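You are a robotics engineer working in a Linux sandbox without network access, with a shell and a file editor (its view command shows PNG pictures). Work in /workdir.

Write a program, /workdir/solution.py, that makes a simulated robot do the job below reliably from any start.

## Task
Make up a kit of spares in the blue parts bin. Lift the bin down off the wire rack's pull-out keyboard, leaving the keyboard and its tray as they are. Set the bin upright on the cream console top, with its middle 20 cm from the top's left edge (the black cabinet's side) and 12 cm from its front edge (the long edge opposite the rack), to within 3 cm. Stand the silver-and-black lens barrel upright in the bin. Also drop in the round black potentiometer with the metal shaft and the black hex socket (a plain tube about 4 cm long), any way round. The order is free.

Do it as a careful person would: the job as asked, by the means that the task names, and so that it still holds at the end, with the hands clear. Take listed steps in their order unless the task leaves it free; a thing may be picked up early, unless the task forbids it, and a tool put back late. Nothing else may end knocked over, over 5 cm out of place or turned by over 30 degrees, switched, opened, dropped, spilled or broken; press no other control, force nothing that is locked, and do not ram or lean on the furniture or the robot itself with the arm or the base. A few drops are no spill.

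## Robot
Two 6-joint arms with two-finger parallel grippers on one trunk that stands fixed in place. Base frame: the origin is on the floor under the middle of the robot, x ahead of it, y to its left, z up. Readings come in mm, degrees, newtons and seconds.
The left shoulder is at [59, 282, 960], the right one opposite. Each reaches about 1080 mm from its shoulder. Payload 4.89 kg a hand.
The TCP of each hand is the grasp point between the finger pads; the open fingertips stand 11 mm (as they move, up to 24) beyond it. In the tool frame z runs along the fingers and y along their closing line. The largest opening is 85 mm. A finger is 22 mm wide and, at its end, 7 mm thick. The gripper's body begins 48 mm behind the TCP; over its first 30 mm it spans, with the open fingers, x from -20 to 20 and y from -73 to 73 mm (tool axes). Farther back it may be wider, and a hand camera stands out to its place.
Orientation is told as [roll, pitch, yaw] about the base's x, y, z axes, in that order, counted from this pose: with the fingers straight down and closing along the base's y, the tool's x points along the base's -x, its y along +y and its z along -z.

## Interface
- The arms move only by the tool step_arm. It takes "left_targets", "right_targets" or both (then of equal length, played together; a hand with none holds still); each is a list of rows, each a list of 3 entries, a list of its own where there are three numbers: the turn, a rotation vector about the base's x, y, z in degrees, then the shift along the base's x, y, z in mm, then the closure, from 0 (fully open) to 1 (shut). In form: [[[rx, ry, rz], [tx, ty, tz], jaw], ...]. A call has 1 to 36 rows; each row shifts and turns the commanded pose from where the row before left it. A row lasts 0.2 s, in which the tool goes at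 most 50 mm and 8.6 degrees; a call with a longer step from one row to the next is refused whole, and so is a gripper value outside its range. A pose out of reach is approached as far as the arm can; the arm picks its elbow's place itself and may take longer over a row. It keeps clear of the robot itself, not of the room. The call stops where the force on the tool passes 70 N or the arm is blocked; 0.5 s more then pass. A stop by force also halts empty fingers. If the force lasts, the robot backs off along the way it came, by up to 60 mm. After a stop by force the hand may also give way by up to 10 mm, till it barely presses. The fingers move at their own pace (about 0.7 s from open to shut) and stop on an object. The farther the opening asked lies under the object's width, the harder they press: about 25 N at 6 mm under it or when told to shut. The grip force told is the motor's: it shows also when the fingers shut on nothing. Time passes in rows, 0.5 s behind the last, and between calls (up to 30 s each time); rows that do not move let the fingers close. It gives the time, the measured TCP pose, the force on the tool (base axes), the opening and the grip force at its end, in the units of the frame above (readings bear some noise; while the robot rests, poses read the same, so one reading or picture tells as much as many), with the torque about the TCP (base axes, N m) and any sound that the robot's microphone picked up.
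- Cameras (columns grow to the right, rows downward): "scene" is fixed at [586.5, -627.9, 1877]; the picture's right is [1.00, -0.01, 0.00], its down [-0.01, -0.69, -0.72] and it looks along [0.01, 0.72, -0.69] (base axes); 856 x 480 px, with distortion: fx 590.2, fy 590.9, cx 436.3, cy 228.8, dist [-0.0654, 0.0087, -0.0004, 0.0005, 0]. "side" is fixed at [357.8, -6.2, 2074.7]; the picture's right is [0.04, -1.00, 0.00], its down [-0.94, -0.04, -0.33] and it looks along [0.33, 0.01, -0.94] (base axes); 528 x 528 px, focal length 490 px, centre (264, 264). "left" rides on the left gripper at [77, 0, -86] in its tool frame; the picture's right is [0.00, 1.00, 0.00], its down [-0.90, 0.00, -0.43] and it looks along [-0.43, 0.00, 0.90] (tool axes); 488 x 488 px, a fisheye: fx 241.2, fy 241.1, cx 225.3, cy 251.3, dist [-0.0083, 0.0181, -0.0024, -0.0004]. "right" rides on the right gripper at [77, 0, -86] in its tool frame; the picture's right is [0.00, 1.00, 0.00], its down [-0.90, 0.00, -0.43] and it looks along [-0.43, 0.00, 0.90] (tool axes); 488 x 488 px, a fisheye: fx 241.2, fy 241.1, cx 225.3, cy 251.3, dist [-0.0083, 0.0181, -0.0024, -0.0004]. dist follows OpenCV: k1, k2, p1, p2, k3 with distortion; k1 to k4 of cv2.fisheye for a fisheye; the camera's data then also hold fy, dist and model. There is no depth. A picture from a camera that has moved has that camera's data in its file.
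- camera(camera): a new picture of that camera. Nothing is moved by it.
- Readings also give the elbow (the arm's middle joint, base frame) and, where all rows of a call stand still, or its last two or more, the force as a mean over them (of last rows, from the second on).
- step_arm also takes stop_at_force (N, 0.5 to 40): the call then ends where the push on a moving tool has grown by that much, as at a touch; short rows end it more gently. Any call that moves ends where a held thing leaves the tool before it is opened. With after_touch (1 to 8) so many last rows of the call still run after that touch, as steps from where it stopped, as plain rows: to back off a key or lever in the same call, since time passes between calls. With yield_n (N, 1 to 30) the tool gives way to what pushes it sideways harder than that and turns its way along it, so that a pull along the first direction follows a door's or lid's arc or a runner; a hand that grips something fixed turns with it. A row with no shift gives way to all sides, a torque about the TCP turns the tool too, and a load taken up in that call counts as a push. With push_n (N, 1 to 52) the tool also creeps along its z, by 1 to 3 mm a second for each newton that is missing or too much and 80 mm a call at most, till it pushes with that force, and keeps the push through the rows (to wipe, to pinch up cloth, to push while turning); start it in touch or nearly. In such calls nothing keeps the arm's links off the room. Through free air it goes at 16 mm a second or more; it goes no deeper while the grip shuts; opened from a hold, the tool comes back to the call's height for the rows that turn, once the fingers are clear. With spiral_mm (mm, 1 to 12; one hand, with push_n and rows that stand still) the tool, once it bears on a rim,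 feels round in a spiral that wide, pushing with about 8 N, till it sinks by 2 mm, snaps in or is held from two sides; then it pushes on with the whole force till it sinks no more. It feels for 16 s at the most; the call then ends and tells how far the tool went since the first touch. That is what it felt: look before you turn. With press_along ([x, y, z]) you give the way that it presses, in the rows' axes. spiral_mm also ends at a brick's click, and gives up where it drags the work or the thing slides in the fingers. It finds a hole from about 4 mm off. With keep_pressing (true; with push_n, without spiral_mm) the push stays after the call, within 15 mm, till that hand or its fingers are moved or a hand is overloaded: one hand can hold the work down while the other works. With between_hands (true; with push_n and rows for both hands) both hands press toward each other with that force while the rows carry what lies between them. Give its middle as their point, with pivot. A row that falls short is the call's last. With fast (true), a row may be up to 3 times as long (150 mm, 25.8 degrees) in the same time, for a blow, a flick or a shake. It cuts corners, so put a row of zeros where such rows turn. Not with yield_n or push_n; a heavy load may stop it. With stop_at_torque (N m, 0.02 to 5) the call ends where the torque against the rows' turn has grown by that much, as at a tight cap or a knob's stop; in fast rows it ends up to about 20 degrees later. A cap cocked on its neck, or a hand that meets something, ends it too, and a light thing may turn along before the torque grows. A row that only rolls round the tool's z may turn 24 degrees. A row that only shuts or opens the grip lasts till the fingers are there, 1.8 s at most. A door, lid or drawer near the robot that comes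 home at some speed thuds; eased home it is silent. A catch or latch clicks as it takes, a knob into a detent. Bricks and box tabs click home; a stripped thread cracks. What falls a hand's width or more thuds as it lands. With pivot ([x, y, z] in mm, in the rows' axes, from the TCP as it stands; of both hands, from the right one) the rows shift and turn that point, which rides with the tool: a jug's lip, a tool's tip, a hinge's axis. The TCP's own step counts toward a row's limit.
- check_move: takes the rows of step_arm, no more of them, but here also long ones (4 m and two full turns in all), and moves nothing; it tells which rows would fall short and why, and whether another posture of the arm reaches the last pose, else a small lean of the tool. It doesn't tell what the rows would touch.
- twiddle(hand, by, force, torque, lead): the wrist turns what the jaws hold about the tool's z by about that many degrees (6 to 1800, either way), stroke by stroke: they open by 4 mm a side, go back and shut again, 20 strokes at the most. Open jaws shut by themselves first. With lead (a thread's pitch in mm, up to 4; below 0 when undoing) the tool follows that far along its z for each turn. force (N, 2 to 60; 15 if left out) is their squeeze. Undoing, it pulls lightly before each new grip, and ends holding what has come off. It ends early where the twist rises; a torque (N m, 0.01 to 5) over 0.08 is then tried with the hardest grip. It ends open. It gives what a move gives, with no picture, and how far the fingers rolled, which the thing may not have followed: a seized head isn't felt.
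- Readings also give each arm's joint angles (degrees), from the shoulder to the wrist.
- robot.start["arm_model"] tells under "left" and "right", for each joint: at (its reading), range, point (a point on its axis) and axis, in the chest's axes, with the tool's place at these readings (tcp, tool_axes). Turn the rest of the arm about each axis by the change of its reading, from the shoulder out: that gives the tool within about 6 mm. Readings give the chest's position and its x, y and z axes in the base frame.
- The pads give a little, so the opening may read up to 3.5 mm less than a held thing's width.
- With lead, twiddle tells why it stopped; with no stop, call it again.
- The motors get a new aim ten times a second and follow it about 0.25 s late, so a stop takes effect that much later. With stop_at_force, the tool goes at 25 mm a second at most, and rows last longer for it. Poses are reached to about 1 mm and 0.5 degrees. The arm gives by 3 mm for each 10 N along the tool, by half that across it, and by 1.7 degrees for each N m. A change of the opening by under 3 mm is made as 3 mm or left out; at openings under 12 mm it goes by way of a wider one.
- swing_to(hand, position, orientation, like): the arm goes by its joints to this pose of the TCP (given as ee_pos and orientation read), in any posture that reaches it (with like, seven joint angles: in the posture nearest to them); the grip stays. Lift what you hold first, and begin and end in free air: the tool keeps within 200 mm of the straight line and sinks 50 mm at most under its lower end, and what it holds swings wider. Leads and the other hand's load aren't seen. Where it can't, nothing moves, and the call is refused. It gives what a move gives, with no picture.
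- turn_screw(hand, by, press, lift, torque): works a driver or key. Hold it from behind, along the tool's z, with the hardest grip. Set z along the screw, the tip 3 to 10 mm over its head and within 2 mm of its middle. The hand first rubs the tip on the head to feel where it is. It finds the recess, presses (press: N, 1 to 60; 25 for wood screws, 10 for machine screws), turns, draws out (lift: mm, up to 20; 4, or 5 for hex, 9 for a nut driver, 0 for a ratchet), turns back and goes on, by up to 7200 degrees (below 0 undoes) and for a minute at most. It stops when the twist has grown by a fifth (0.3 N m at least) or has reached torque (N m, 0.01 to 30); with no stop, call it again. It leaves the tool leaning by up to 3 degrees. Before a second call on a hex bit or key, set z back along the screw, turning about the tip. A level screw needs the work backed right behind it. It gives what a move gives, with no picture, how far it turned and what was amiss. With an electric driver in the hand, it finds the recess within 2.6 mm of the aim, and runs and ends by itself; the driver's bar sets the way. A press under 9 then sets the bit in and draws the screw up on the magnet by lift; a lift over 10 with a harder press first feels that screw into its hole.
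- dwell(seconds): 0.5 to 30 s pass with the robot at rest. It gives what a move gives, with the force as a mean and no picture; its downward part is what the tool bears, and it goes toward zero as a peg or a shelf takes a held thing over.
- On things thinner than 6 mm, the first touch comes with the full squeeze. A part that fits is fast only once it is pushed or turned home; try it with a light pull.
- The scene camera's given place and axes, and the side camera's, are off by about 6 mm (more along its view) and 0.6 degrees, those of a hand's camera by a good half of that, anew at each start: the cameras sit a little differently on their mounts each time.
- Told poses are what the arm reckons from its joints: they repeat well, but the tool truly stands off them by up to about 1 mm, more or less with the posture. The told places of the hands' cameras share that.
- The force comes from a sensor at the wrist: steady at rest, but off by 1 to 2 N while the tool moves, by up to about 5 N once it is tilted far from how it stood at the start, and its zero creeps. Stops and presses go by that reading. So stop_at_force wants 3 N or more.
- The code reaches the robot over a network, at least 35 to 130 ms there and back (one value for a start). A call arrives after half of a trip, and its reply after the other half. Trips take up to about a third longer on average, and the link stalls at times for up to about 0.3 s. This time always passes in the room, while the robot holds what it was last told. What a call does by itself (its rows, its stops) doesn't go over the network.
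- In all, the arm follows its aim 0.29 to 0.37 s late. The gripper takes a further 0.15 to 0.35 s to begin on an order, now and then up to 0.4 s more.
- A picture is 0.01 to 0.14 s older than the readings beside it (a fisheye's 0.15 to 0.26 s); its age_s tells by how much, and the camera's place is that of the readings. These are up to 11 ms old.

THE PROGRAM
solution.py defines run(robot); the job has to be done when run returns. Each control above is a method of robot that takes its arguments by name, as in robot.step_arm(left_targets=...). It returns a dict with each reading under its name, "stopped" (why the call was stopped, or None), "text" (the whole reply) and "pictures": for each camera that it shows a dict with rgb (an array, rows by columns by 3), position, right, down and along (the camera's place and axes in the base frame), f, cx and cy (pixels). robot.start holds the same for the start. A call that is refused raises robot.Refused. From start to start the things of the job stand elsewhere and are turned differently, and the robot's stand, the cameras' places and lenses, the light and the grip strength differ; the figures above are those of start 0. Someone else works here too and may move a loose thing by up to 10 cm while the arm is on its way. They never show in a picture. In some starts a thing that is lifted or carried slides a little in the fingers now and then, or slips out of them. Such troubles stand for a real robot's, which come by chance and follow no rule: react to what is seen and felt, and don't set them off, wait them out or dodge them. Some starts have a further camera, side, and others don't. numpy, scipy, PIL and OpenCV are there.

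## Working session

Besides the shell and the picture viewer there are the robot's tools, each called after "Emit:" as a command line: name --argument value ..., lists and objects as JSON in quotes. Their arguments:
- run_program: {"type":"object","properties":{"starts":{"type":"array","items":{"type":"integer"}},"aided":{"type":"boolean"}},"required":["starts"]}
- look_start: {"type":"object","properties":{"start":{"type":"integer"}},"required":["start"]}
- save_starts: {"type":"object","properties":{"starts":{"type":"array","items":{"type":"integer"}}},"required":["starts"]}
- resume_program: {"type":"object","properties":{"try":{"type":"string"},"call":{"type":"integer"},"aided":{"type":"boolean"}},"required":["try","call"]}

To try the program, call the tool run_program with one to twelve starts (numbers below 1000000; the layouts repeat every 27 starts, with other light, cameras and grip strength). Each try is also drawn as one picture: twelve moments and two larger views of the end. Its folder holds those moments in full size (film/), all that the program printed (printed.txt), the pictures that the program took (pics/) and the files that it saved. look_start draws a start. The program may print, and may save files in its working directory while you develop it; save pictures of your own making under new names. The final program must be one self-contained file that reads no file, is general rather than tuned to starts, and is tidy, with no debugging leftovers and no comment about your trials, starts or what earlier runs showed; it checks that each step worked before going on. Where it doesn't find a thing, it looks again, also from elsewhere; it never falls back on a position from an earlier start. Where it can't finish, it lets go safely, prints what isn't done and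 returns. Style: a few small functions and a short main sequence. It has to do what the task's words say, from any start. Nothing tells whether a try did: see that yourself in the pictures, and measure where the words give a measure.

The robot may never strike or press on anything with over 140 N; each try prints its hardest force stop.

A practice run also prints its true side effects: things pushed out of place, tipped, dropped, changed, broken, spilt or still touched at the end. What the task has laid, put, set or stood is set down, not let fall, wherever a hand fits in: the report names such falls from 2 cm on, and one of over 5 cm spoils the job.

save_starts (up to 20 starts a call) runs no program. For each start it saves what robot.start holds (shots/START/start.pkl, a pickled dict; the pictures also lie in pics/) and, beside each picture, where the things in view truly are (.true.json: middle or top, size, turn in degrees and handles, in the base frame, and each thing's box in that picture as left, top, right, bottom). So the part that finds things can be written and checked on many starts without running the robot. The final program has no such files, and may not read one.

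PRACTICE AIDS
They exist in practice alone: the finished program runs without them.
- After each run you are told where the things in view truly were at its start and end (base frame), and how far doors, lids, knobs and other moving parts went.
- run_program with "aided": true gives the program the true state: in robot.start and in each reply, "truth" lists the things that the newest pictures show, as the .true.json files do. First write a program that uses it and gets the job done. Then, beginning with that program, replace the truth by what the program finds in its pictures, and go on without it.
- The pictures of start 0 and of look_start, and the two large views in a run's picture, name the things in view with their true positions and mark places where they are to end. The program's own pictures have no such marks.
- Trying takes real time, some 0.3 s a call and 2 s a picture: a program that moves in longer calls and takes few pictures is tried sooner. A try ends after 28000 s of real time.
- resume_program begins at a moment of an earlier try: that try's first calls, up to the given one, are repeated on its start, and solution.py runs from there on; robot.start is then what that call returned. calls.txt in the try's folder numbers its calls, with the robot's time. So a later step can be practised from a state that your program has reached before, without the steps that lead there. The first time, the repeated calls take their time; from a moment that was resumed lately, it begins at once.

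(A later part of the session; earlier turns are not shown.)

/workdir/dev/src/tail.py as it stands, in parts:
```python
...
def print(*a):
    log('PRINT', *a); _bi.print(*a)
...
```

```bash
cd /workdir/dev; cat src/b_vision.py
```

```text
# ---------------------------------------------------------------- pictures

class View:
    """A picture with its camera's geometry; for a hand camera also the tool's pose and the balls in the way."""

    def __init__(self, picture, from_base, tool=None, balls=()):
        self.rgb, self.eye, self.tool, self.balls = picture['rgb'], apply(from_base, picture['position']), tool, balls
        self.axes = np.array([picture[k] for k in ('right', 'down', 'along')]) @ from_base[:3, :3].T
        self.focal = np.array([picture['f'], picture.get('fy', picture['f'])])
        self.centre = np.array([picture['cx'], picture['cy']])
        self.fisheye, self.dist = picture.get('model') == 'fisheye', np.array(picture.get('dist', [0] * 5), float)

    def pixels(self, points):
        x, y, z = np.moveaxis((points - self.eye) @ self.axes.T, -1, 0)
        off = np.hypot(x, y) + 1e-9
        angle = np.arctan2(off, z)
        radius = angle if self.fisheye else np.tan(np.minimum(angle, 1.1))
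        radius = radius * np.polyval([*self.dist[3 if self.fisheye else 1::-1], 1], radius ** 2)
        return self.centre + self.focal * np.stack([x, y], -1) * (radius / off)[..., None]

    def rays(self, pixels):
        undistort = cv2.fisheye.undistortPoints if self.fisheye else cv2.undistortPoints
        flat = undistort(((pixels - self.centre) / self.focal)[:, None], np.eye(3), self.dist)[:, 0]
        return unit(np.c_[flat, np.ones(len(flat))] @ self.axes)

    def colours(self, points):
        return cv2.remap(self.rgb, self.pixels(points).astype(np.float32), None, cv2.INTER_LINEAR)

    def shows(self, points):
        pixels, rays = self.pixels(points), unit(points - self.eye)
        shown = (norm(pixels - self.centre, axis=-1) < 260) & ((pixels > 2) & (pixels < len(self.rgb) - 3)).all(-1)
        for centre, radius in zip(apply(self.tool, self.balls[:, :3]) - self.eye, self.balls[:, 3]):
            if norm(centre) > radius + 20:
                shown &= rays @ centre < np.sqrt(centre @ centre - (radius + 1) ** 2)
        return shown


def tones(rgb):
    """Brightness, and by how much blue or the warm colours prevail."""
    red, green, blue = np.moveaxis(np.float32(rgb), -1, 0)
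    warm = np.maximum(red, green)
    return np.maximum(warm, blue), blue - warm


def blueness(rgb):
    value, cool = tones(rgb)
    return cool / (value + 40)


def morph(image, operation, size):
    return cv2.morphologyEx(np.float32(image), operation, np.ones((size, size)))


def descend(misfit, guess, size):
    simplex = guess + size * np.vstack([np.zeros(len(guess)), np.eye(len(guess))])
    return optimize.minimize(misfit, guess, method='Nelder-Mead', options=dict(initial_simplex=simplex, xatol=0.2, fatol=1))


def fit_edges(contrast, edges, across, place, gaps):
    """Score and pose, near the origin, at which pairs of points across edges have the most contrast."""
    def misfit(values):
        return -np.mean([contrast(*(apply(place(values), edges + side * across) for side in (g, -g))) for g in (gap, gap / 2, gap / 4)])

    values = np.zeros(3)
    for gap in gaps:
        values = descend(misfit, values, gap).x
    return -misfit(values), place(values)


def mount_error(view):
    """How far a hand camera sits off its told place, in the tool's frame, from where it sees the open fingertips."""
    def contrast(*sides):
        outer, inner = (tones(view.colours(apply(view.tool, side)))[0] + 20 for side in sides)
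        return np.clip(np.log(outer / inner), -0.6, 0.6)

    lines = [[(11, 43.5, 8), (11, 48.5, 8), (0.7, 0, 0.7)], [(9, 42.5, 8), (-9, 42.5, 8), (0, -1, 0)],
             [(-11, 42.5, 6), (-11, 42.5, -8), (0, -1, 0)], [(11, 49.5, 7), (11, 49.5, 2), (0, 1, 0)]]
    first, last, outward = np.vstack([lines, np.multiply(lines, (1, -1, 1))]).transpose(1, 0, 2)
    score, fingers = fit_edges(contrast, np.linspace(first, last, 8), outward, pose, (8, 4, 1.5))
    return -fingers[:3, 3] * (score > 0.15)


# ---------------------------------------------------------------- finding the console top

def cream_edge(view, inner, outer):
    """How much each pair of points looks like the cream top beside something darker or redder."""
    (red, light, blue), (red_out, light_out, _) = (np.moveaxis(np.log(view.colours(p) + np.float32(8)), -1, 0) for p in (inner, outer))
    cream = (light > 4.75) & (np.abs(red - light - 0.03) < 0.13) & (np.abs(blue - light + 0.09) < 0.14) & (light_out > 2.2)
    return cream * ramp(light - light_out + 2 * (np.maximum(red_out - light_out, -0.03) - red + light), 0, 0.35)


def search_top(pictures):
    """Score and base pose of the best front left corner of a cream top anywhere ahead of the robot."""
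    middle, span = pose((500, 0, TOP_HEIGHT)), 8 * np.arange(-150, 151)
    views, ground = [View(p, inv(middle)) for p in pictures], grid(span, span)
    edges = [np.float32(sum(cream_edge(v, ground + way, ground - way) for v in views))
             for way in (apply(pose(z=heading), (0, 10, 0)) for heading in range(0, 360, 15))]
    corners = []
    for heading in np.arange(0, 360, 1.5):
        spots = np.float32(apply(pose(z=heading), ground)[..., :2] / 8 + 150)
        front, back, left, right = (cv2.remap(edges[(round(heading / 15) + turn) % 24], spots, None, cv2.INTER_LINEAR) for turn in (0, 12, 18, 6))
        score = cv2.blur(front - back, (100, 1), anchor=(0, 0)) + 0.7 * cv2.blur(left - right, (1, 40), anchor=(0, 0))
        score -= 0.3 * cv2.blur(front, (15, 1), anchor=(14, 0)) + 0.3 * cv2.blur(left, (1, 15), anchor=(0, 14))
        corners.append((score.max(), middle @ pose(z=heading) @ pose(ground.reshape(-1, 3)[score.argmax()])))
    return max(corners, key=lambda corner: corner[0])


def fit_top(view):
    """Score and pose of the top's corner that fits its front and left edges in a close view."""
    edges = np.linspace(0.02, 1, 60)[:, None] * np.array([[(700, 0, 0)], [(0, 330, 0)]])
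    return fit_edges(lambda inner, outer: cream_edge(view, inner, outer), edges, np.array([[(0, 1, 0)], [(1, 0, 0)]]),
                     lambda values: pose((*values[:2], 0), z=values[2] / 8), (24, 12, 4))


# ---------------------------------------------------------------- finding the bin

class BlueOutline:
    """The largest blue patch of a view, as how far it extends in 36 directions."""

    def __init__(self, view):
        mask = np.uint8(blueness(cv2.GaussianBlur(view.rgb, (0, 0), 0.8)) > 0.18)
        outline = max(cv2.findContours(mask, cv2.RETR_EXTERNAL, cv2.CHAIN_APPROX_NONE)[0], key=cv2.contourArea, default=None)
        self.eye, self.area = view.eye, 0 if outline is None else cv2.contourArea(outline)
        if self.area:
            rays = view.rays(np.float64(outline[:, 0]))
            self.middle = unit(rays.min(0) + rays.max(0))
            across = unit(np.cross(self.middle, view.axes[1]))
            self.ways = circle(36) @ [across, np.cross(self.middle, across)]
            self.extents = self.angles(rays).max(0) + 0.5 / view.focal[0]
            self.whole = view.shows(view.eye + rays[self.angles(rays).argmax(0)] + 0.03 * self.ways)

    def angles(self, rays):
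        return np.arctan2(rays @ self.ways.T, (rays @ self.middle)[:, None])

    def misses(self, points):
        """By how many pixels points overhang the patch; where the patch is cut off, they may."""
        over = 300 * (self.angles(points - self.eye).max(0) - self.extents)
        return np.where(self.whole, over, np.minimum(over, 0))


def fit_bin(views, guess=None):
    """The bin's pose from its blue outline, or None."""
    outlines = sorted((o for o in map(BlueOutline, views) if o.area > 5000), key=lambda o: -o.whole.sum())
    if not outlines or outlines[0].whole.sum() < 12:
        return None
    shell, best = np.vstack([bin_ring(-26), bin_ring(30)]), outlines[0]

    def place(values):
        return pose(values[:3], z=values[3], x=values[4], y=values[5])

    def misses(values):
        return np.concatenate([o.misses(apply(place(values), shell)) for o in outlines] + [values[4:] * (0.1, 0.3)])

    middle = best.eye + best.middle * 95 / np.tan(best.extents.mean())
    starts = [(*middle, h, 0, 0) for h in (-45, 0, 45, 90)] if guess is None else [(*guess[:3, 3], bearing(guess[:, 0]), 0, 0)]
    fit = min((optimize.least_squares(misses, start, loss='soft_l1') for start in starts), key=lambda fit: fit.cost)
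    fit = optimize.least_squares(misses, fit.x, loss='cauchy')
    return place(fit.x) if np.percentile(np.abs(fit.fun), 75) < 4 else None


# ---------------------------------------------------------------- finding the parts

class Plan:
    """A view laid flat on the top, a pixel to the mm: where it shows the bare top, and spots that may be parts."""

    def __init__(self, view):
        ground, self.eye = grid(*map(np.arange, TOP_SIZE)), view.eye
        rgb, shown = cv2.GaussianBlur(view.colours(ground), (0, 0), 1), view.shows(ground)
        (value, cool), blue = tones(rgb), blueness(rgb) > 0.22
        bright = np.percentile(value[shown & ~blue], 85)
        cream = morph(np.maximum(value, 0.8 * bright * blue), cv2.MORPH_CLOSE, 71)
        plain = shown & ~blue & (cool > -0.32 * cream) & (cream > 0.45 * bright)
        self.bare = morph(plain & (value > 0.71 * cream), cv2.MORPH_OPEN, 7)
        _, _, stats, middles = cv2.connectedComponentsWithStats(np.uint8(morph(plain & (value < 0.52 * cream), cv2.MORPH_OPEN, 5)))
        self.spots = [middle + (self.eye[:2] - middle) * 10 / self.eye[2] for area, middle in zip(stats[:, 4], middles)
                      if 80 < area < 2000 and middle[1] < 410 and norm(middle - self.eye[:2]) < 330]

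    def passes(self, points):
        """Whether the lines of sight through points end on the bare top."""
        ends = self.eye[:2] + (points[..., :2] - self.eye[:2]) * self.eye[2] / (self.eye[2] - points[..., 2:])
        return cv2.remap(self.bare, np.float32(ends), None, cv2.INTER_NEAREST) > 0


class Closeup:
    """What a view shows around a spot, a pixel to the mm, as gains for drawing each finish there."""

    def __init__(self, view, spot, bin_place):
        middle, span = np.array([*spot, 15]), np.arange(-48, 48)
        self.eye, self.range, ahead = view.eye, norm(middle - view.eye), unit(middle - view.eye)
        across = unit(np.cross(ahead, view.axes[1]))
        self.axes = np.array([across, np.cross(ahead, across), ahead])
        points = middle + grid(span, span) @ self.axes
        rgb, shown = cv2.GaussianBlur(view.colours(points), (0, 0), 0.7), np.float32(view.shows(points))
        value, cool = tones(rgb)
        if in_bin(bin_place, middle):
            shown *= self.paint(np.zeros_like(shown), apply(bin_place, bin_ring(30, inset=3)), 1)
        else:
            shown *= ramp(blueness(rgb), 0.28, 0.2)
        self.weight = min(1, (250 / self.range) ** 2) * (shown.mean() > 0.15 and self.range < 450)
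        if not self.weight:
            return
        light = np.percentile(value[shown > 0], 70)
        if in_bin(bin_place, middle):
            odd = stray = ramp(cool / max(np.median(cool[shown > 0]), 10), 0.75, 0.45)
            black, gaudy = odd * ramp(value / light, 0.95, 0.7), 0 * odd
        else:
            gaudy = ramp(-cool / light, 0.28, 0.4)
            black = ramp(value / light, 0.66, 0.48) * (1 - gaudy)
            grey = ramp(value / light, 0.85, 0.65)
            glint = ramp(cv2.blur(morph(value, cv2.MORPH_GRADIENT, 3), (3, 3)) / light, 0.06, 0.14)
            odd, stray = np.max([grey, glint, ramp(value / light, 1.05, 1.2)], axis=0), np.maximum(0.6 * grey + 0.4 * black, gaudy)
        metal, mirror = odd * (1 - gaudy) * (1 - 0.3 * black), -black - gaudy
        self.gains = np.dstack([2 * black - 1 - mirror, 1.4 * metal - 0.7 - mirror, mirror]) * shown[..., None]
        self.stakes, self.stray = shown[..., None] * np.float32([1, 0.7, 0]), stray * shown

    def paint(self, canvas, points, colour):
        local = (points - self.eye) @ self.axes.T
        outline = cv2.convexHull(np.int32(16 * (48 + local[:, :2] * self.range / np.maximum(local[:, 2:], 20))))
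        return cv2.fillConvexPoly(canvas, outline, colour, cv2.LINE_AA, 4)

    def match(self, cylinders, finishes):
        """What drawing these cylinders gains, less for what sticks out around them, and the most it could gain."""
        canvas = np.zeros(self.gains.shape, np.uint8)
        for index in np.argsort(-norm(cylinders.mean(1) - self.eye, axis=1)):
            self.paint(canvas, cylinders[index], finishes[index])
        fringe = morph(canvas[..., 2], cv2.MORPH_DILATE, 13) - morph(canvas[..., 2], cv2.MORPH_DILATE, 3)
        gain, stake = np.vdot(canvas, self.gains) - np.vdot(fringe, self.stray), np.vdot(canvas, self.stakes)
        return np.array([max(gain, -0.2 * stake), stake]) * self.weight / 255


def fit_part(name, tip, views, spot, bin_place):
    """Score (up to 1) and pose of a standing or lying part whose black end is near a spot."""
    closeups = [closeup for closeup in (Closeup(view, spot, bin_place) for view in views) if closeup.weight]
    cylinders = np.array([[(*point, end) for end in ends for point in radius * circle(12)] for *ends, radius, _ in PARTS[name]])
    finishes, floor = [finish for *_, finish in PARTS[name]], BIN_FLOOR * in_bin(bin_place, (*spot, 15))

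    def place(values):
        return resting(name, values[:2], 4 * values[2], tip, floor)

    def misfit(values):
        placed = apply(place(values), cylinders)
        gain, stake = sum((closeup.match(placed, finishes) for closeup in closeups), np.array([0, 150]))
        return -gain / stake

    starts = [np.r_[spot - black_end(name, pose(z=h, y=tip)), h / 4] for h in range(0, 360, 20 if tip == LYING else 360)]
    fit = descend(misfit, min(starts, key=misfit), 4)
    return -fit.fun, place(fit.x)


def black_end(name, place):
    return apply(place, (0, 0, sum(PARTS[name][0][:2]) / 2))[:2]


def find_parts(views, spots, bin_place):
    """The parts' poses: each spot is tried as each part, in its usual posture first, and the best matches win."""
    spots, found = [spot for i, spot in enumerate(spots) if all(norm(spot - other) > 7 for other in spots[:i])], {}
    for unusual in (False, True):
        fits = [(*fit_part(name, STANDING if (name == 'lens') != unusual else LYING, views, spot, bin_place), name)
                for name in PARTS if name not in found for spot in spots]
        for score, place, name in sorted(fits, key=lambda fit: -fit[0]):
            if score > 0.3 and name not in found and all(distance(place, other) > 20 for other in found.values()):
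                found[name] = place
    return found


def clutter_heights(plans):
    """For each cell of the top, the lowest height at which some line of sight passes it and meets the bare top."""
    cells = grid(*(np.arange(0, size, VOXEL) for size in TOP_SIZE))
    heights = np.full(cells.shape[:2], TALLEST_CLUTTER)
    for plan, z in product(plans, range(0, TALLEST_CLUTTER, VOXEL)):
        heights[plan.passes(cells + (0, 0, z)) & (heights > z)] = z
    return cells, heights
```

```bash
cd /workdir/dev; cat src/c_robot.py
```

```text
# ---------------------------------------------------------------- the robot in its workplace

class Cell:
    """The robot, and what it has seen of the things around it."""

    def __init__(self, robot):
        self.robot, self.reply, self.from_base = robot, robot.start, np.eye(4)
        self.arms = [Arm(self, 'right'), Arm(self, 'left')]
        self.places, self.handled = {}, None
        self.map_clutter([])

    def map_clutter(self, plans):
        cells, heights = clutter_heights(plans)
        for name, place in self.places.items():
            heights[np.maximum(*outside(name, place, cells + (0, 0, min(place[2, 3], 60)))) < 12] = 0
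        free = heights.T[..., None] <= np.arange(0, TALLEST_CLUTTER + 1, VOXEL)
        self.clutter = ndimage.distance_transform_edt(free, VOXEL)

    def clearance(self, poses, balls):
        """For each pose, how far the balls that it carries keep off everything but the handled thing."""
        points = apply(np.asarray(poses), balls[:, :3])
        beyond = np.maximum(FURNITURE[:, 0] - points[..., None, :], points[..., None, :] - FURNITURE[:, 1])
        nearest = np.clip(points, 0, (*TOP_SIZE, TALLEST_CLUTTER))
        clutter = ndimage.map_coordinates(self.clutter, np.moveaxis(nearest / VOXEL, -1, 0), order=1, mode='nearest')
        gaps = [box_distance(beyond).min(-1) - 8, np.hypot(clutter, norm(points - nearest, axis=-1))]
        for name in self.places.keys() - {self.handled}:
            side, end = outside(name, self.places[name], points)
            gaps.append(box_distance(np.stack([np.abs(side) - 2 if name == 'bin' else side, end], -1)))
        return (np.min(gaps, axis=0) - balls[:, 3]).min(-1)

    def picture(self, camera):
        return self.robot.camera(camera=camera)['pictures'][camera]


class Arm:
    """One arm: what it reaches, and how it gets there."""

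    def __init__(self, cell, side):
        self.cell, self.side, self.opening, self.parked = cell, side, 85, False
        self.load, self.origin, self.mount_error = np.zeros((0, 4)), None, None
        model, self.chest = cell.robot.start['arm_model'][side], pose(cell.robot.start['chest position'])
        self.zero, self.limits, self.points, self.axes = (np.delete(np.float64(model[k]), 2, 0) for k in ('at', 'range', 'point', 'axis'))
        self.limits += (8, -8)
        self.limits[2], self.limits[4] = (14, 150), (20, 160)  # off the straight elbow and the straight wrist
        self.tool = pose(model['tcp'])
        self.tool[:3, :3] = Rotation.from_matrix(np.transpose(model['tool_axes'])).as_matrix()

    def read(self, name):
        return self.cell.reply[f'{self.side}_{name}']

    @property
    def pose(self):
        roll, pitch, yaw = self.read('orientation')
        return self.cell.from_base @ pose(self.read('ee_pos'), z=yaw, y=pitch, x=roll) @ FINGERS_DOWN

    @property
    def holding(self):
        return self.opening == 0 and self.read('gripper_width') > 1.2

    def heading(self, point):
        return bearing(point - apply(self.cell.from_base @ self.chest, self.points[0]))

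    def twist(self, hand):
        """How far the hand's camera is turned from facing away from the shoulder."""
        return abs((bearing(hand[:, 1]) - 90 - self.heading(hand[:3, 3]) + 180) % 360 - 180)

    def forward(self, joints):
        link, points, axes = self.cell.from_base @ self.chest, [], []
        turns = Rotation.from_rotvec(self.axes * (joints - self.zero)[:, None], degrees=True).as_matrix()
        for turn, point, axis in zip(turns, self.points, self.axes):
            points.append(apply(link, point))
            axes.append(link[:3, :3] @ axis)
            link = link @ np.vstack([np.c_[turn, point - turn @ point], (0, 0, 0, 1)])
        return link @ self.tool, np.array(points), np.array(axes)

    def solve(self, goal, joints):
        for _ in range(25):
            tool, points, axes = self.forward(joints)
            turn, shift = difference(tool, goal)
            error = np.r_[shift, 300 * np.radians(turn)]
            if np.abs(error).max() < 1:
                return joints, points
            jacobian = np.c_[np.cross(axes, tool[:3, 3] - points), 300 * axes].T
            change = np.degrees(np.linalg.solve(jacobian.T @ jacobian + 50 * np.eye(6), jacobian.T @ error))
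            joints = np.clip(joints + change / max(1, np.abs(change).max() / 30), *self.limits.T)
        return None, None

    def reaches(self, poses, joints=np.array([0, 10, 80, 90, 90, 0])):
        """Whether the arm gets to these poses in turn, with its links clear of the room."""
        for goal in poses:
            joints, points = self.solve(goal, joints)
            if joints is None:
                return False
            links = np.linspace(points[1:4], points[2:5], 8).reshape(-1, 3)
            if self.cell.clearance(np.eye(4), np.insert(links, 3, 60, axis=1)) < 2:
                return False
        return True

    def route(self, goal):
        """The corners of a clear way to the goal, or None. It may step back or up at both ends."""
        start, balls = self.pose, np.vstack([hand_balls(self.opening), self.load])
        ends = [(end[:3, 3], self.cell.clearance(end, balls)) for end in (start, goal)]

        def clear(first, last):
            poses = between(first, last, 15)
            need = np.min([room - 3 + norm(poses[:, :3, 3] - end, axis=1) / 8 for end, room in ends], axis=0)
            return (self.cell.clearance(poses, balls) >= np.minimum(need, 20)).all()

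        asides = [pose(aside) for aside in product((0, -90, 90), (0, -50, -120, -250), (0, 50, 120, 220))]
        leaves, arrives = ([aside @ end for aside in asides if clear(end, aside @ end)] for end in (start, goal))
        pairs = sorted(product(leaves, arrives), key=lambda p: distance(start, p[0]) + distance(*p) + distance(p[1], goal))
        tries = 0
        for leave, arrive in pairs:
            halfway = hand_pose((leave[:3, 3] + arrive[:3, 3]) / 2, self.heading(arrive[:3, 3]), 20)
            for inner in ([leave, arrive], [leave, halfway, arrive]):
                if tries < 60 and all(map(clear, inner, inner[1:])):
                    way = [between(first, last, 40) for first, last in zip([start, *inner], [*inner, goal])]
                    if self.reaches(np.vstack(way), np.delete(self.read('joint angles'), 2)):
                        return [*inner, goal]
                    tries += 1
        return None

    def send(self, rows, **options):
        self.cell.reply = self.cell.robot.step_arm(**{f'{self.side}_targets': rows}, **options)
        return self.cell.reply['stopped']

    def move(self, goal, step=20, **options):
        """Goes straight to the goal, and tells whether it got there."""
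        to_base = inv(self.cell.from_base)
        turn, shift = difference(to_base @ self.pose, to_base @ goal)
        count = int(max(norm(shift), 6 * norm(turn)) / step) + 1
        rows = [[(turn / count).tolist(), (shift / count).tolist(), 1 - self.opening / 85]] * count
        if max(norm(shift), 3 * norm(turn)) > 1.5:
            for first in range(0, count, 36):
                if self.send(rows[first:first + 36], **options):
                    break
        return distance(self.pose, goal) < 5

    def grip(self, opening):
        if opening != self.opening:
            self.opening = opening
            self.send([[[0, 0, 0], [0, 0, 0], 1 - opening / 85]])
        return self.read('gripper_width')

    def follow(self, goals):
        """Goes to the first of the goals that there is a clear way to."""
        corners = next(filter(None, (self.route(goal) for goal in goals if self.reaches([goal]))), None)
        if not corners:
            raise Trouble(f'the {self.side} arm has no clear way')
        if not all(self.move(corner, 25 if self.holding else 40) for corner in corners):
            raise Trouble(f'the {self.side} arm stopped short: {self.cell.reply["stopped"]}')

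    def park(self):
        if not self.parked:
            self.follow(self.cell.from_base @ hand_pose((x, 480 if self.side == 'left' else -480, 1380), 0) for x in (380, 440))
            self.parked = True

    def travel(self, goals):
        """As follow, with the other arm out of the way."""
        next(arm for arm in self.cell.arms if arm is not self).park()
        self.parked = False
        self.follow(goals)

    def view(self):
        balls = np.vstack([hand_balls(self.read('gripper_width')), self.load])
        view = View(self.cell.picture(self.side), self.cell.from_base, self.pose, balls)
        if self.mount_error is None:
            self.mount_error = mount_error(view)
        view.eye += view.tool[:3, :3] @ self.mount_error
        return view
```

```bash
cd /workdir/dev; cat src/d_job.py; cat src/tail.py
```

```text
# ---------------------------------------------------------------- looking

def look(cell, lookouts):
    """Hand camera views from the lookouts, or from near them; those out of reach are left out."""
    views = []
    for eye, heading, lean in lookouts:
        poses = [hand_pose(np.add(eye, aside), heading + turn, lean + more) @ pose((-77, 0, 86))
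                 for aside in ((0, 0, 0), (0, -30, 10), (0, -70, 30)) for turn in (0, -20, 20) for more in (0, 12, -12)]
        poses = np.array(poses)[cell.clearance(poses, hand_balls(85)) > 15]
        for arm in cell.arms:
            if any(arm.reaches([p]) for p in poses):
                arm.travel(poses)
                arm.grip(85)
                views.append(arm.view())
                break
    return views


def find_console(cell):
    """Sets the console's frame: roughly from all cameras, then closely from above its corner."""
    for turn in (0, 30, -60):
        for arm in cell.arms:
            arm.move(arm.pose @ pose(z=turn))
        score, top = search_top([cell.picture(camera) for camera in ('scene', 'left', 'right')])
        if score > 1.5:
            cell.from_base = inv(top)
            score, corner = fit_top(look(cell, LOOKOUTS[:1]))
            cell.from_base = inv(top @ corner)
            if score > 0.35:
                return True
    return False


def find_bin(cell, views):
    """The bin's pose, on the top if the views show it there, else on the keyboard."""
    place = fit_bin(views)
    if place is not None and place[2, 3] < TALLEST_CLUTTER:
        return {'bin': place}
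    for lookout in KEYBOARD_LOOKOUTS:
        place = fit_bin(look(cell, [lookout]))
        if place is not None:
            return {'bin': place}
    return {}


def survey(cell):
    """Finds the bin and the parts anew, from further lookouts if need be, and maps the clutter around them."""
    views, plans, seen = [], [], {}
    for lookouts in (LOOKOUTS, OTHER_LOOKOUTS):
        views += look(cell, lookouts)
        plans += map(Plan, views[len(plans):])
        seen = {'bin': seen['bin']} if 'bin' in seen else find_bin(cell, views)
        spots = [black_end(name, cell.places[name]) for name in PARTS if name in cell.places]
        seen.update(find_parts(views, spots + [spot for plan in plans for spot in plan.spots], seen.get('bin')))
        if len(seen) == len(SIZES):
            break
    cell.places.update(seen)
    cell.map_clutter(plans)
    return seen


def track(cell, arm, name):
    """Takes a picture and returns by how much a thing lies off its known place."""
    view, known = arm.view(), cell.places[name]
    if name == 'bin':
        seen = fit_bin([view], known)
    else:
        score, seen = fit_part(name, posture(known), [view], black_end(name, known), cell.places.get('bin'))
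        seen = seen if score > 0.15 else None
    if seen is None or distance(seen, known) > 12:
        raise Trouble(f'the {name} is not where it was')
    return pose(seen[:3, 3] - known[:3, 3])


# ---------------------------------------------------------------- planning

def bin_holds(place):
    """Ways to pinch a wall of the bin."""
    x, y, z, _ = SIZES['bin']
    for (side, end), flip, lean in product(((0, -1), (0, 1), (-1, 0), (1, 0)), (0, 180), range(-35, 36, 5)):
        hand = hand_pose((side * (x - 1), end * (y - 1), z - 14), 90 * side + flip, lean)
        yield Hold(abs(lean) / 5 + 4 * abs(side), hand, 36, (1.2, 7))


def part_holds(name, place):
    """Ways to take a part across its width or, if it lies, from end to end."""
    width, length = 2 * SIZES[name][0], 2 * SIZES[name][2]
    middle, body = place[:3, 3], (*black_end(name, place), place[2, 3])
    if posture(place) == STANDING:
        ways = [(0, middle, heading, 0, width) for heading in range(0, 360, 15)]
    else:
        axis, skews = bearing(place[:, 2]), (0,) if name == 'lens' else (0, -12, 12, -24, 24)
        ways = [(abs(skew) / 4 + abs(roll) / 2, middle if name == 'lens' else body, axis + flip + skew, roll, width)
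                for flip, skew, roll in product((0, 180), skews, (0, -6, 6, -12, 12) if len(skews) > 1 else (0,))]
        ways += [(7 + abs(skew) / 2, middle, axis + flip + skew, 0, length) for flip, skew in product((90, 270), skews[:3]) if skew or name != 'lens']
    for (cost, point, heading, roll, span), lean in product(ways, range(-60, 61, 6)):
        opening, hand = span + 22, hand_pose(point, heading, lean, roll)
        balls = hand_balls(opening)
        lowest = (apply(hand, balls[:, :3])[:, 2] - balls[:, 3]).min()
        floor = place[2, 3] - SIZES[name][2 if posture(place) == STANDING else 0]
        tips = floor + (max(2.5, length - 31) if posture(place) == STANDING and name != 'potentiometer' else 2.5)
        hand = hand @ pose((0, 0, (tips - lowest) / hand[2, 2]))
        yield Hold(cost + (lean / 12) ** 2, inv(place) @ hand, opening, (width - 5, span + 12))


def hand_room(cell, hand, opening):
    """The hand's clearance as it comes and goes along its fingers, for each pose."""
    balls = hand_balls(opening)
    return np.min([cell.clearance(hand @ pose((0, 0, -back)), balls) for back in (0, 25, 50, 75)], axis=0)


def plan_move(cell, name, goals):
    """The arm, hold and goal that move a thing best. Goals come as (cost, pose)."""
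    place, options = cell.places[name], []
    for hold in bin_holds(place) if name == 'bin' else part_holds(name, place):
        room = hand_room(cell, place @ hold.pose, hold.opening)
        options += [(hold.cost - 2 * min(room, 10) + arm.twist(place @ hold.pose) / 20 + 3 * arm.parked, arm, hold)
                    for arm in cell.arms if room > -4]
    costs, ends = np.array([cost for cost, _ in goals]), np.array([end for _, end in goals])
    costs = costs - 2 * np.minimum(cell.clearance(ends, thing_balls(name)), 10)
    for _, arm, hold in sorted(options, key=lambda option: option[0])[:300]:
        if arm.reaches([place @ hold.pose, place @ hold.pose @ BACK]):
            hands = ends @ hold.pose
            room = hand_room(cell, hands, hold.opening)
            totals = costs - 2 * np.minimum(room, 10) + [arm.twist(hand) / 30 for hand in hands]
            for index in np.argsort(totals)[:20]:
                if room[index] > 0 and arm.reaches([hands[index], hands[index] @ BACK, HOVER @ hands[index]]):
                    return arm, hold, ends[index]
    raise Trouble(f'there is no clear way to take the {name}')


# ---------------------------------------------------------------- handling

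def pick(cell, arm, name, hold):
    """Takes a thing, after a last look at it, and lifts it."""
    cell.handled, grasp = None, cell.places[name] @ hold.pose
    arm.travel([grasp @ BACK])
    arm.grip(hold.opening)
    cell.handled, grasp = name, track(cell, arm, name) @ grasp
    arm.move(grasp @ BACK)
    if not (arm.move(grasp, stop_at_force=5) and hold.widths[0] < arm.grip(0) < hold.widths[1]):
        arm.grip(hold.opening)
        arm.move(grasp @ BACK)
        raise Trouble(f'the {name} was missed')
    arm.load, arm.origin = thing_balls(name, inv(hold.pose)), grasp
    for back in (np.eye(4), BACK):
        arm.move(pose((0, 0, 8)) @ grasp @ back, stop_at_force=20)
    if not arm.holding:
        raise Trouble(f'the {name} slipped out')


def set_down(arm, depth):
    """Lowers what is held until it rests, at most by the depth, lets go and draws the fingers off it."""
    arm.move(pose((0, 0, -depth)) @ arm.pose, 4, stop_at_force=7)
    arm.grip(max(arm.read('gripper_width') + 18, 30))
    arm.load = arm.load[:0]
    arm.move(arm.pose @ BACK)


def move_thing(cell, name, goals):
    cell.handled = name
    arm, hold, goal = plan_move(cell, name, goals)
    pick(cell, arm, name, hold)
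    arm.travel([HOVER @ goal @ hold.pose])
    if name != 'bin' and in_bin(cell.places['bin'], goal[:3, 3]):
        track(cell, arm, 'bin')
    if not (arm.move(pose((0, 0, 30)) @ goal @ hold.pose) and arm.holding):
        raise Trouble(f'the {name} did not get to its place')
    set_down(arm, 45)
    cell.places[name], cell.handled = goal, None


def let_go(cell):
    """After a failed step: what is still held goes back where it came from, or down where it is."""
    for arm in cell.arms:
        if arm.holding:
            with suppress(Trouble):
                arm.travel([HOVER @ arm.origin])
            set_down(arm, arm.pose[2, 3])
        arm.load = arm.load[:0]
    cell.handled = None


# ---------------------------------------------------------------- the job

def move_part(cell, name, spots, floor):
    """Sets a part down at the best of the spots, which come as (cost, spot); the lens is stood up."""
    tip = STANDING if name == 'lens' else posture(cell.places[name])
    move_thing(cell, name, [(cost, resting(name, spot[:2], heading, tip, floor)) for cost, spot in spots for heading in range(0, 360, 20)])


def place_bin(cell):
    """Sets the bin on its place, or first moves a part that lies there aside."""
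    for name in PARTS.keys() & cell.places.keys():
        middle = cell.places[name][:3, 3]
        if outside('bin', pose(BIN_GOAL), middle)[0] < SIZES[name][0] - 5 and not in_bin(cell.places['bin'], middle):
            return move_part(cell, name, [(0, spot) for spot in product(range(350, 700, 40), (60, 100, 140))], 0)
    move_thing(cell, 'bin', [(norm(shift), pose(BIN_GOAL + (*shift, 0), z=turn))
                             for shift in product(range(-12, 13, 4), repeat=2) for turn in (0, 180)])


def stow(cell, name):
    """Sets a part in the bin, apart from the others."""
    level = pose(cell.places['bin'][:3, 3], z=(bearing(cell.places['bin'][:, 0]) + 90) % 180 - 90)
    spots = product(range(-60, 61, 20), range(-30, 31, 30))
    move_part(cell, name, [(norm(np.subtract(spot, SPOTS_IN_BIN[name])) / 8, apply(level, (*spot, 0))) for spot in spots], BIN_FLOOR)


def unfinished(places):
    """The things that were not seen where and as they are to end."""
    bin_place = places.get('bin')
    done = {name for name in PARTS.keys() & places.keys()
            if in_bin(bin_place, places[name][:3, 3]) and (name != 'lens' or posture(places[name]) == STANDING)}
    if bin_place is not None and distance(bin_place, pose(BIN_GOAL)) < 22 and bin_place[2, 2] > 0.99:
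        done.add('bin')
    return [name for name in SIZES if name not in done]


def next_job(seen, tries):
    """The thing to handle next, or None: the bin first, and a part that keeps failing after the others."""
    todo = unfinished(seen)
    doable = [name for name in (['bin'] if 'bin' in todo else todo) if name in seen and tries[name] < 6]
    return min(doable, key=lambda name: tries[name] // 3, default=None)


def run(robot):
    """Surveys and handles one thing in turn, so that each step is checked and, if need be, done again."""
    cell, seen, tries = Cell(robot), {}, Counter()
    for _ in range(ROUNDS if find_console(cell) else 0):
        try:
            seen = survey(cell)
            name = next_job(seen, tries)
            if name is None:
                break
            tries[name] += 1
            seen.pop(name)
            place_bin(cell) if name == 'bin' else stow(cell, name)
        except Trouble as trouble:
            print(f'Looking again: {trouble}.')
            let_go(cell)
    for arm in cell.arms:
        with suppress(Trouble):
            arm.park()
    todo = unfinished(seen)
    print(f'Not seen in place: the {", the ".join(todo)}.' if todo else 'The kit is made up.')


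# ======== development logging
import pickle as _pk, time as _tm, builtins as _bi, traceback as _tb
np.set_printoptions(precision=1, suppress=True, linewidth=200)
_out = None
_L = []
_T = {}
_S = dict(tag='', cell=None, t0=0)
_N = {'socket': 'hex socket', 'potentiometer': 'ten turn potentiometer', 'lens': 'focus lens', 'bin': 'parts bin'}
def log(*a):
    c = _S['cell']; _bi.print(f"{c.reply.get('time', 0):5.0f}" if c else '', *a, file=_out, flush=True)
def print(*a):
    log('PRINT', *a); _bi.print(*a)
def _true(c, n):
    t = _T.get(_N[n])
    if t is None: return None
    return apply(c.from_base, t['centre'] if n != 'bin' else np.add(t['top'], (0, 0, 26)))
_seen = {}
def _picture(self, name):
    r = self.robot.camera(camera=name); _T.update({t['name']: t for t in r.get('truth', [])})
    for n in _N:
        if _N[n] in _T:
            p = np.array(_T[_N[n]].get('centre') or _T[_N[n]]['top'])
            if n == self.handled and _S['tag'] != 'track_' + n or _S.get('last') == n and n in [k for k in _N if _N[k] in [t['name'] for t in r.get('truth', [])]]: _S['last'] = None; _seen[n] = p
            if n in _seen and norm(p - _seen[n]) > 5: log('   TRUTH moved', n, _true(self, n), 'by', round(norm(p - _seen[n])))
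            _seen[n] = p
    tr = _T.get('keyboard tray', {}).get('now')
    if tr and tr != _S.get('tr', 200): log('   TRAY', tr); _S['tr'] = tr
    pic = dict(r['pictures'][name])
    _L.append(dict(cam=name, tag=_S['tag'], pic=pic, truth=dict(_T), now=r.get('truth', []), from_base=self.from_base, places=dict(self.places),
                   load=next((a.load for a in self.arms if a.side == name), None), state={k: v for k, v in self.reply.items() if k not in ('pictures', 'truth')}))
    return r['pictures'][name]
Cell.picture = _picture
def _wrap(name, before=None, after=None, owner=None):
    f = getattr(owner, name) if owner else globals()[name]
    def g(*a, **k):
        if before: before(*a, **k)
        r = f(*a, **k)
        if after: after(r, *a, **k)
        return r
    setattr(owner, name, g) if owner else globals().__setitem__(name, g)
def _tag(t): _S['tag'] = t
def _after_survey(r, c):
    o = []
    for n in SIZES:
        t = _true(c, n); p = r.get(n)
        o.append(f'{n[:3]} ' + ('NONE' if p is None else f'{p[:3, 3].round()}{"" if n == "bin" else "SL"[posture(p) > 0]}' + (f' e{norm(p[:3, 3] - t):.0f}' if t is not None else '')))
    log('survey', _S['n'], *o, f'cpu {_tm.process_time() - _S["t0"]:.0f}')
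def _before_survey(c): _S['n'] = _S.get('n', 0) + 1; _tag(f'survey{_S["n"]}')
def _after_console(r, c):
    if 'console top' in _T:
        t = _T['console top']; e = c.from_base @ pose(t['top'], z=t['yaw']) @ pose((-300, -170, 0)); log('console err', e[:2, 3], round(bearing(e[:, 0]), 2), 'yaw', t['yaw'])
def _after_plan(r, c, n, goals):
    arm, hold, goal = r; g = c.places[n] @ hold.pose
    log('plan', n, arm.side, f'cost {hold.cost:.1f} op {hold.opening} head {bearing(g[:, 1]) - 90:.0f} z', g[:3, 2].round(2).tolist(), f'room {hand_room(c, g, hold.opening):.0f} goal', goal[:3, 3].round(), f'room {hand_room(c, goal @ hold.pose, hold.opening):.0f} cpu {_tm.process_time() - _S["t0"]:.0f}')
def _after_send(r, a, rows, **k):
    rep = a.cell.reply; snd = [l for l in rep['text'].split('\n') if 'sound' in l or 'hear' in l]
    if r or snd: log('   stop', a.side, a.pose[:3, 3].round(), 'w', a.read('gripper_width'), 'F', a.read('contact_force'), '' if r and 'as much as was asked' in r else str(r)[:160], snd or '')
_wrap('survey', _before_survey, _after_survey)
_wrap('find_console', lambda c: (_S.update(cell=c), _tag('console')), _after_console)
_wrap('search_top', after=lambda r, p: log('top score', round(float(r[0]), 2)))
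_wrap('fit_top', after=lambda r, p: log('top fit', round(float(r[0]), 2), r[1][:2, 3]))
_wrap('find_bin', lambda c, v: _tag('keys'), lambda r, c, v: _tag(f'survey{_S["n"]}'))
_wrap('track', lambda c, a, n: _tag('track_' + n), lambda r, c, a, n: log('   track', n, r[:3, 3], 'err', '' if _true(c, n) is None else (r @ c.places[n])[:3, 3] - _true(c, n)))
_wrap('plan_move', after=_after_plan)
_wrap('set_down', lambda a, d: (_S.update(last=a.cell.handled), log('   lowering from', a.pose[:3, 3].round(), 'w', a.read('gripper_width'))))
_wrap('send', after=_after_send, owner=Arm)
_wrap('grip', after=lambda r, a, o: log('   shut w', r, 'at', a.pose[:3, 3].round(), 'F', a.read('contact_force')) if o == 0 else None, owner=Arm)
_wrap('fit_part', after=lambda r, n, tip, v, *a: log('   score', round(r[0], 2)) if len(v) == 1 else None)
_run = run
def run(robot):
    global _out
    _out = open('out.txt', 'w'); _T.update({t['name']: t for t in robot.start.get('truth', [])}); _S['t0'] = _tm.process_time()
    try: _run(robot)
    except Exception: log(_tb.format_exc()); raise
    finally:
        for l in _L: l['pic']['png'] = cv2.imencode('.png', l['pic'].pop('rgb'))[1]
        _pk.dump(_L, open('log.pkl', 'wb'))
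```

```bash
cd /workdir/dev; cat bench.py b_parts.py b_bin.py crops.py mock.py; ls /workdir /workdir/runs /workdir/runs/008*41* | head -80; df -h /workdir | tail -1
```

```text
import sys, glob, pickle, time, importlib, kit
from kit import *
np.set_printoptions(precision=1,suppress=True,linewidth=220)
N={'socket':'hex socket','potentiometer':'ten turn potentiometer','lens':'focus lens','bin':'parts bin'}
def logs(pat):
    for f in sorted(glob.glob(f'/workdir/runs/{pat}/log.pkl')):
        L=pickle.load(open(f,'rb')); cal={}
        for l in L:
            if l['cam']=='right' and l['tag'] in('survey1','survey') and 'right' not in cal and hand(l)[2,3]<300: cal['right']=mount_error(view(l))
            if l['cam']=='left' and l['tag']=='console' and 'left' not in cal and norm(l['from_base']-np.eye(4))>1: cal['left']=mount_error(view(l))
        for l in L: l['cal']=cal.get(l['cam'],np.zeros(3))
        yield f.split('/')[-2],L
def rgb(l): return l['pic']['rgb'] if 'rgb' in l['pic'] else cv2.imdecode(l['pic']['png'],1)
def hand(l):
    st=l['state']; h=l['cam']; r,p,y=st[h+'_orientation']; return l['from_base']@pose(st[h+'_ee_pos'],z=y,y=p,x=r)@FINGERS_DOWN
def view(l):
    b=hand_balls(l['state'][l['cam']+'_gripper_width'])
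    if l.get('load') is not None: b=np.vstack([b,l['load']])
    v=View(dict(l['pic'],rgb=rgb(l)),l['from_base'],hand(l),b); v.eye+=v.tool[:3,:3]@l.get('cal',np.zeros(3)); return v
def true(l,n):
    t=l['truth'].get(N[n])
    if t is None: return None
    return apply(l['from_base'],t['centre'] if n!='bin' else np.add(t['top'],(0,0,26)))
def truebin(l): return pose(true(l,'bin'),z=l['truth']['parts bin']['yaw']+bearing(l['from_base'][:,0]))
def tagged(L,t): return [l for l in L if l['tag']==t]
def mont(name,ims,n=3):
    while len(ims)%n: ims=ims+[ims[0]*0]
    cv2.imwrite('/workdir/v/'+name,np.vstack([np.hstack(ims[i:i+n]) for i in range(0,len(ims),n)])[...,::-1],[1,88])
from bench import *
def groups(pat,tags=None):
    for n,L in logs(pat):
        T=[]
        for l in L:
            t=l['tag']
            if t not in T and (t.startswith('survey') and t!='survey' or t in('socket','lens','final')) and (not tags or t in tags): T.append(t)
        for t in T: yield n,t,[l for l in tagged(L,t) if l['cam']!='scene'][:int(__import__('os').environ.get('NV',99))]
def one(a):
    n,tag,g=a; t0=time.time(); V=[view(l) for l in g]; l=g[-1]; B=truebin(l)
    B=g[-1].get('binfit',B) if B[2,3]>100 or fit_bin(V) is None else fit_bin(V)
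    sp=[s for v in V for s in Plan(v).spots]; sp=[s for i,s in enumerate(sp) if all(norm(s-o)>7 for o in sp[:i])]
    out=[]; tr={k:true(l,k) for k in PARTS}
    for k,tip in(('socket',90),('potentiometer',90),('lens',0),('lens',90),('socket',0),('potentiometer',0))[:6 if len(sys.argv)>3 else 3]:
        R=sorted([fit_part(k,tip,V,s,B) for s in sp],key=lambda r:-r[0]); t=tr[k]
        d=lambda r,t:norm(r[1][:2,3]-t[:2])
        usual=(k=='lens')==(tip==0)
        ok=[r for r in R if d(r,t)<11 and usual]; bad=[r for r in R if d(r,t)>20 or not usual]
        o=f'{k[:3]}{"B" if in_bin(B,t) else " "} '
        if ok:
            yaw=l['truth'][N[k]]['yaw']+bearing(l['from_base'][:,0])
            o+=f'{ok[0][0]:.2f} e{d(ok[0],t):.0f}'+(f'/{(bearing(ok[0][1][:,2])-yaw+90)%180-90:.0f}' if k!='lens' else '')
        elif usual: o+='MISS'
        if bad:
            who=[q[:3] for q in tr if d(bad[0],tr[q])<25]
            o+=f' F{bad[0][0]:.2f}@'+(who[0] if who else f'{bad[0][1][0,3]:.0f},{bad[0][1][1,3]:.0f}')
        out.append(o.ljust(32 if usual else 20))
    return ' '.join([n[4:].replace('start',''),tag.replace('survey','s').ljust(6),*out,f'{len(V)}v {len(sp)}sp {time.time()-t0:.0f}s'])
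if __name__=='__main__':
    from multiprocessing import Pool
    cv2.setNumThreads(1)
    with Pool(2) as P:
        for r in P.imap(one,groups(sys.argv[1],sys.argv[2].split(',') if len(sys.argv)>2 and sys.argv[2]!='all' else None)): print(r,flush=True)
from bench import *
for n,L in logs(sys.argv[1]):
    o=[]
    for t in dict.fromkeys(l['tag'] for l in L):
        g=[l for l in tagged(L,t) if l['cam']!='scene']
        for G in ([[l] for l in g] if t in('keys','track_bin','binpre') else [g] if t.startswith('survey') and t not in('survey','survey1') else []):
            B=truebin(G[-1]); f=fit_bin([view(l) for l in G],B if t=='track_bin' else None)
            o.append(f'{t[:1]}{"K" if B[2,3]>100 else ""}:'+('None' if f is None else '%.0f,%.0f,%.0f/%.0f,%.0f,%.0f'%(*(f-B)[:3,3],(bearing(f[:,0])-bearing(B[:,0])+90)%180-90,np.degrees(-f[1,2]),np.degrees(f[0,2]))))
    print(n[4:],*o)
from bench import *
def crop(l,n,half=42,out=110):
    v=view(l); p=true(l,n)
    if p is None or not v.shows(p[None])[0] or norm(p-v.eye)>380: return None
    a=unit(p-v.eye); x=unit(np.cross(a,(0,0.01,1))); y=np.cross(a,x); s=np.linspace(-half,half,out)
    return v.colours(p+s[None,:,None]*x+s[:,None,None]*y)
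if __name__=='__main__':
    ims=[]
    for n,L in logs(sys.argv[1]):
        c=[crop(l,sys.argv[2]) for l in L if l['cam']!='scene' and 'held' not in l['tag']]; c=[x for x in c if x is not None]
        ims+=[c[i] for i in np.linspace(0,len(c)-1,16).astype(int)]
    mont('m0.jpg',ims,16)
"""kinematic mock: checks reach/routes/plans on saved starts; pictures come from a log"""
import sys, time, pickle, kit
from kit import *
from common import load
np.set_printoptions(precision=1,suppress=True,linewidth=200)
N={'socket':'hex socket','potentiometer':'ten turn potentiometer','lens':'focus lens'}
class Mock:
    def __init__(s,start): s.start=start; s.state=dict(start); s.rows=0; s.calls=0; s.width=None
    def step_arm(s,left_targets=None,right_targets=None,**k):
        side='left' if left_targets else 'right'; rows=left_targets or right_targets; s.calls+=1; s.rows+=len(rows)
        arm=next(a for a in s.cell.arms if a.side==side); st=s.state=dict(s.state); s.cell.reply=st
        P=inv(s.cell.from_base)@arm.pose; j=np.delete(st[side+'_joint angles'],2); lim=arm.limits.copy(); arm.limits=lim+(-7,7)
        for t,sh,jaw in rows:
            assert norm(t)<8.6 and norm(sh)<50
            P[:3,:3]=Rotation.from_rotvec(t,degrees=True).as_matrix()@P[:3,:3]; P[:3,3]+=sh
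            j2,_=arm.solve(s.cell.from_base@P,j)
            if j2 is None: print('   IKFAIL',side,(s.cell.from_base@P)[:3,3],j)
            else: j=j2
        arm.limits=lim
        y,p,r=Rotation.from_matrix((P@inv(FINGERS_DOWN))[:3,:3]).as_euler('ZYX',degrees=True)
        st.update({side+'_ee_pos':P[:3,3],side+'_orientation':[r,p,y],side+'_joint angles':np.insert(j,2,0),side+'_gripper_width':85*(1-jaw) if jaw<1 else s.width,'stopped':None})
        return st
def setup(n):
    d,T=load(n); m=Mock(d); c=Cell(m); m.cell=c; t=T['console top']
    c.from_base=inv(pose(t['top'],z=t['yaw'])@pose((-300,-170,0)))
    L=apply(c.from_base,T['focus lens']['centre']) if 'focus lens' in T else (330,100,23)
    c.truth={'bin':pose((400,368,346),x=4.5),'socket':resting('socket',(538,234),125,90),'potentiometer':resting('potentiometer',(572,270),155,90),'lens':resting('lens',L[:2],0,0)}
    return m,c
def fake_heights(plans):
    cells=grid(*(np.arange(0,s,VOXEL) for s in TOP_SIZE)); h=np.zeros(cells.shape[:2],int)
    if not plans: return cells,h+100
    for a,b,z in[((478,150),(515,188),72),((490,128),(532,168),75),((508,108),(548,148),72),((615,245),(745,420),75),((450,275),(530,375),18),((320,215),(378,290),8),((360,290),(400,345),25),((0,420),(930,490),100)]:
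        h[((cells[...,:2]>=a)&(cells[...,:2]<=b)).all(-1)]=z
    return cells,h
if __name__=='__main__':
  kit.clutter_heights=fake_heights; kit.track=lambda *a:np.eye(4)
  Arm.view=lambda a:(a.side[0],apply(a.pose,(77,0,-86)))
  pm=kit.plan_move
  def plan(c,n,g):
    t=time.time(); arm,hold,goal=r=pm(c,n,g); G=c.places[n]@hold.pose; c.robot.width=hold.widths[0]+3
    print('  ',n[:3],arm.side[0],f'c{hold.cost:.0f} op{hold.opening:.0f} h{bearing(G[:,1])-90:.0f} tilt{np.degrees(np.arccos(-G[2,2])):.0f} r{hand_room(c,G,hold.opening):.0f}',goal[:2,3].round(),f'{time.time()-t:.0f}s',end=''); return r
  kit.plan_move=plan
  sd=kit.set_down; kit.set_down=lambda a,d:sd(a,30)
  for n in map(int,sys.argv[2:]):
    m,c=setup(n); t=time.time(); c.places={}
    def sv(first=False):
        V=look(c,LOOKOUTS)
        if first:
            V+=look(c,KEYBOARD_LOOKOUTS); c.places=c.truth
        c.map_clutter([1]); want=[l[0] for l in LOOKOUTS]+[l[0] for l in KEYBOARD_LOOKOUTS]
        print('\n',n,' '.join(f'{s}{norm(e-w):.0f}' for (s,e),w in zip(V,want)),end='')
    try:
        sv(True); place_bin(c)
        for name in ([] if 'B' in sys.argv[1] else PARTS): sv(); stow(c,name)
        for a in c.arms: a.park()
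    except Trouble as e: print('TROUBLE',e)
    print(f'\n calls {m.calls} simtime {m.rows*.2+m.calls*.6:.0f} cpu {time.time()-t:.0f}')
/workdir:
dev
pics
runs
shots
solution.py
start0
v

/workdir/runs:
003_start0
004_start0
005_start0
006_start10
006_start3
006_start4
006_start5
007_start31
007_start40
008_start41
008_start42
008_start43
008_start44
008_start45
008_start46
008_start47
008_start48
008_start49
008_start50
008_start51
008_start52

/workdir/runs/008_start41:
calls.txt
film
film.png
log.pkl
out.txt
pics
printed.txt
solution.py
/dev/vda        252G  2.7G   79G   4% /
```

View /workdir/start0/pics/000_scene.png

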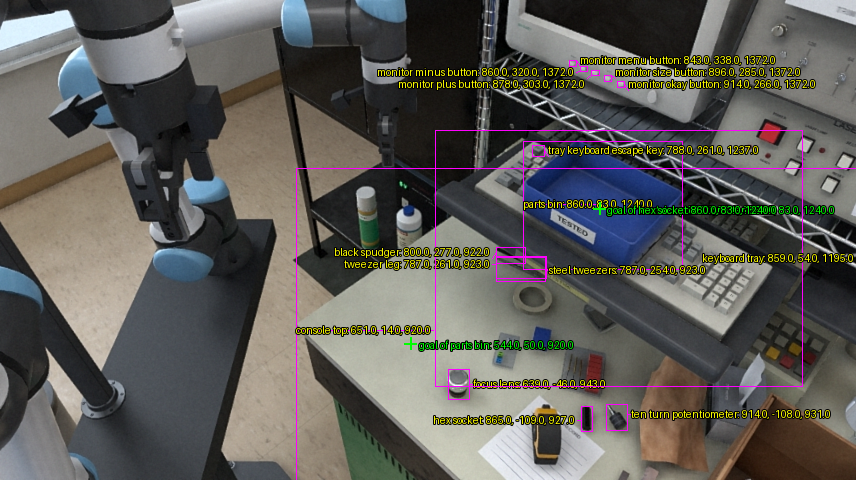

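```bash
cd /workdir/dev; export OMP_NUM_THREADS=1; python3 crops.py '00[78]*' lens; python3 -c "
import cv2; print(cv2.imread('/workdir/v/m0.jpg').shape)"
```

```text
(1540, 1760, 3)
```

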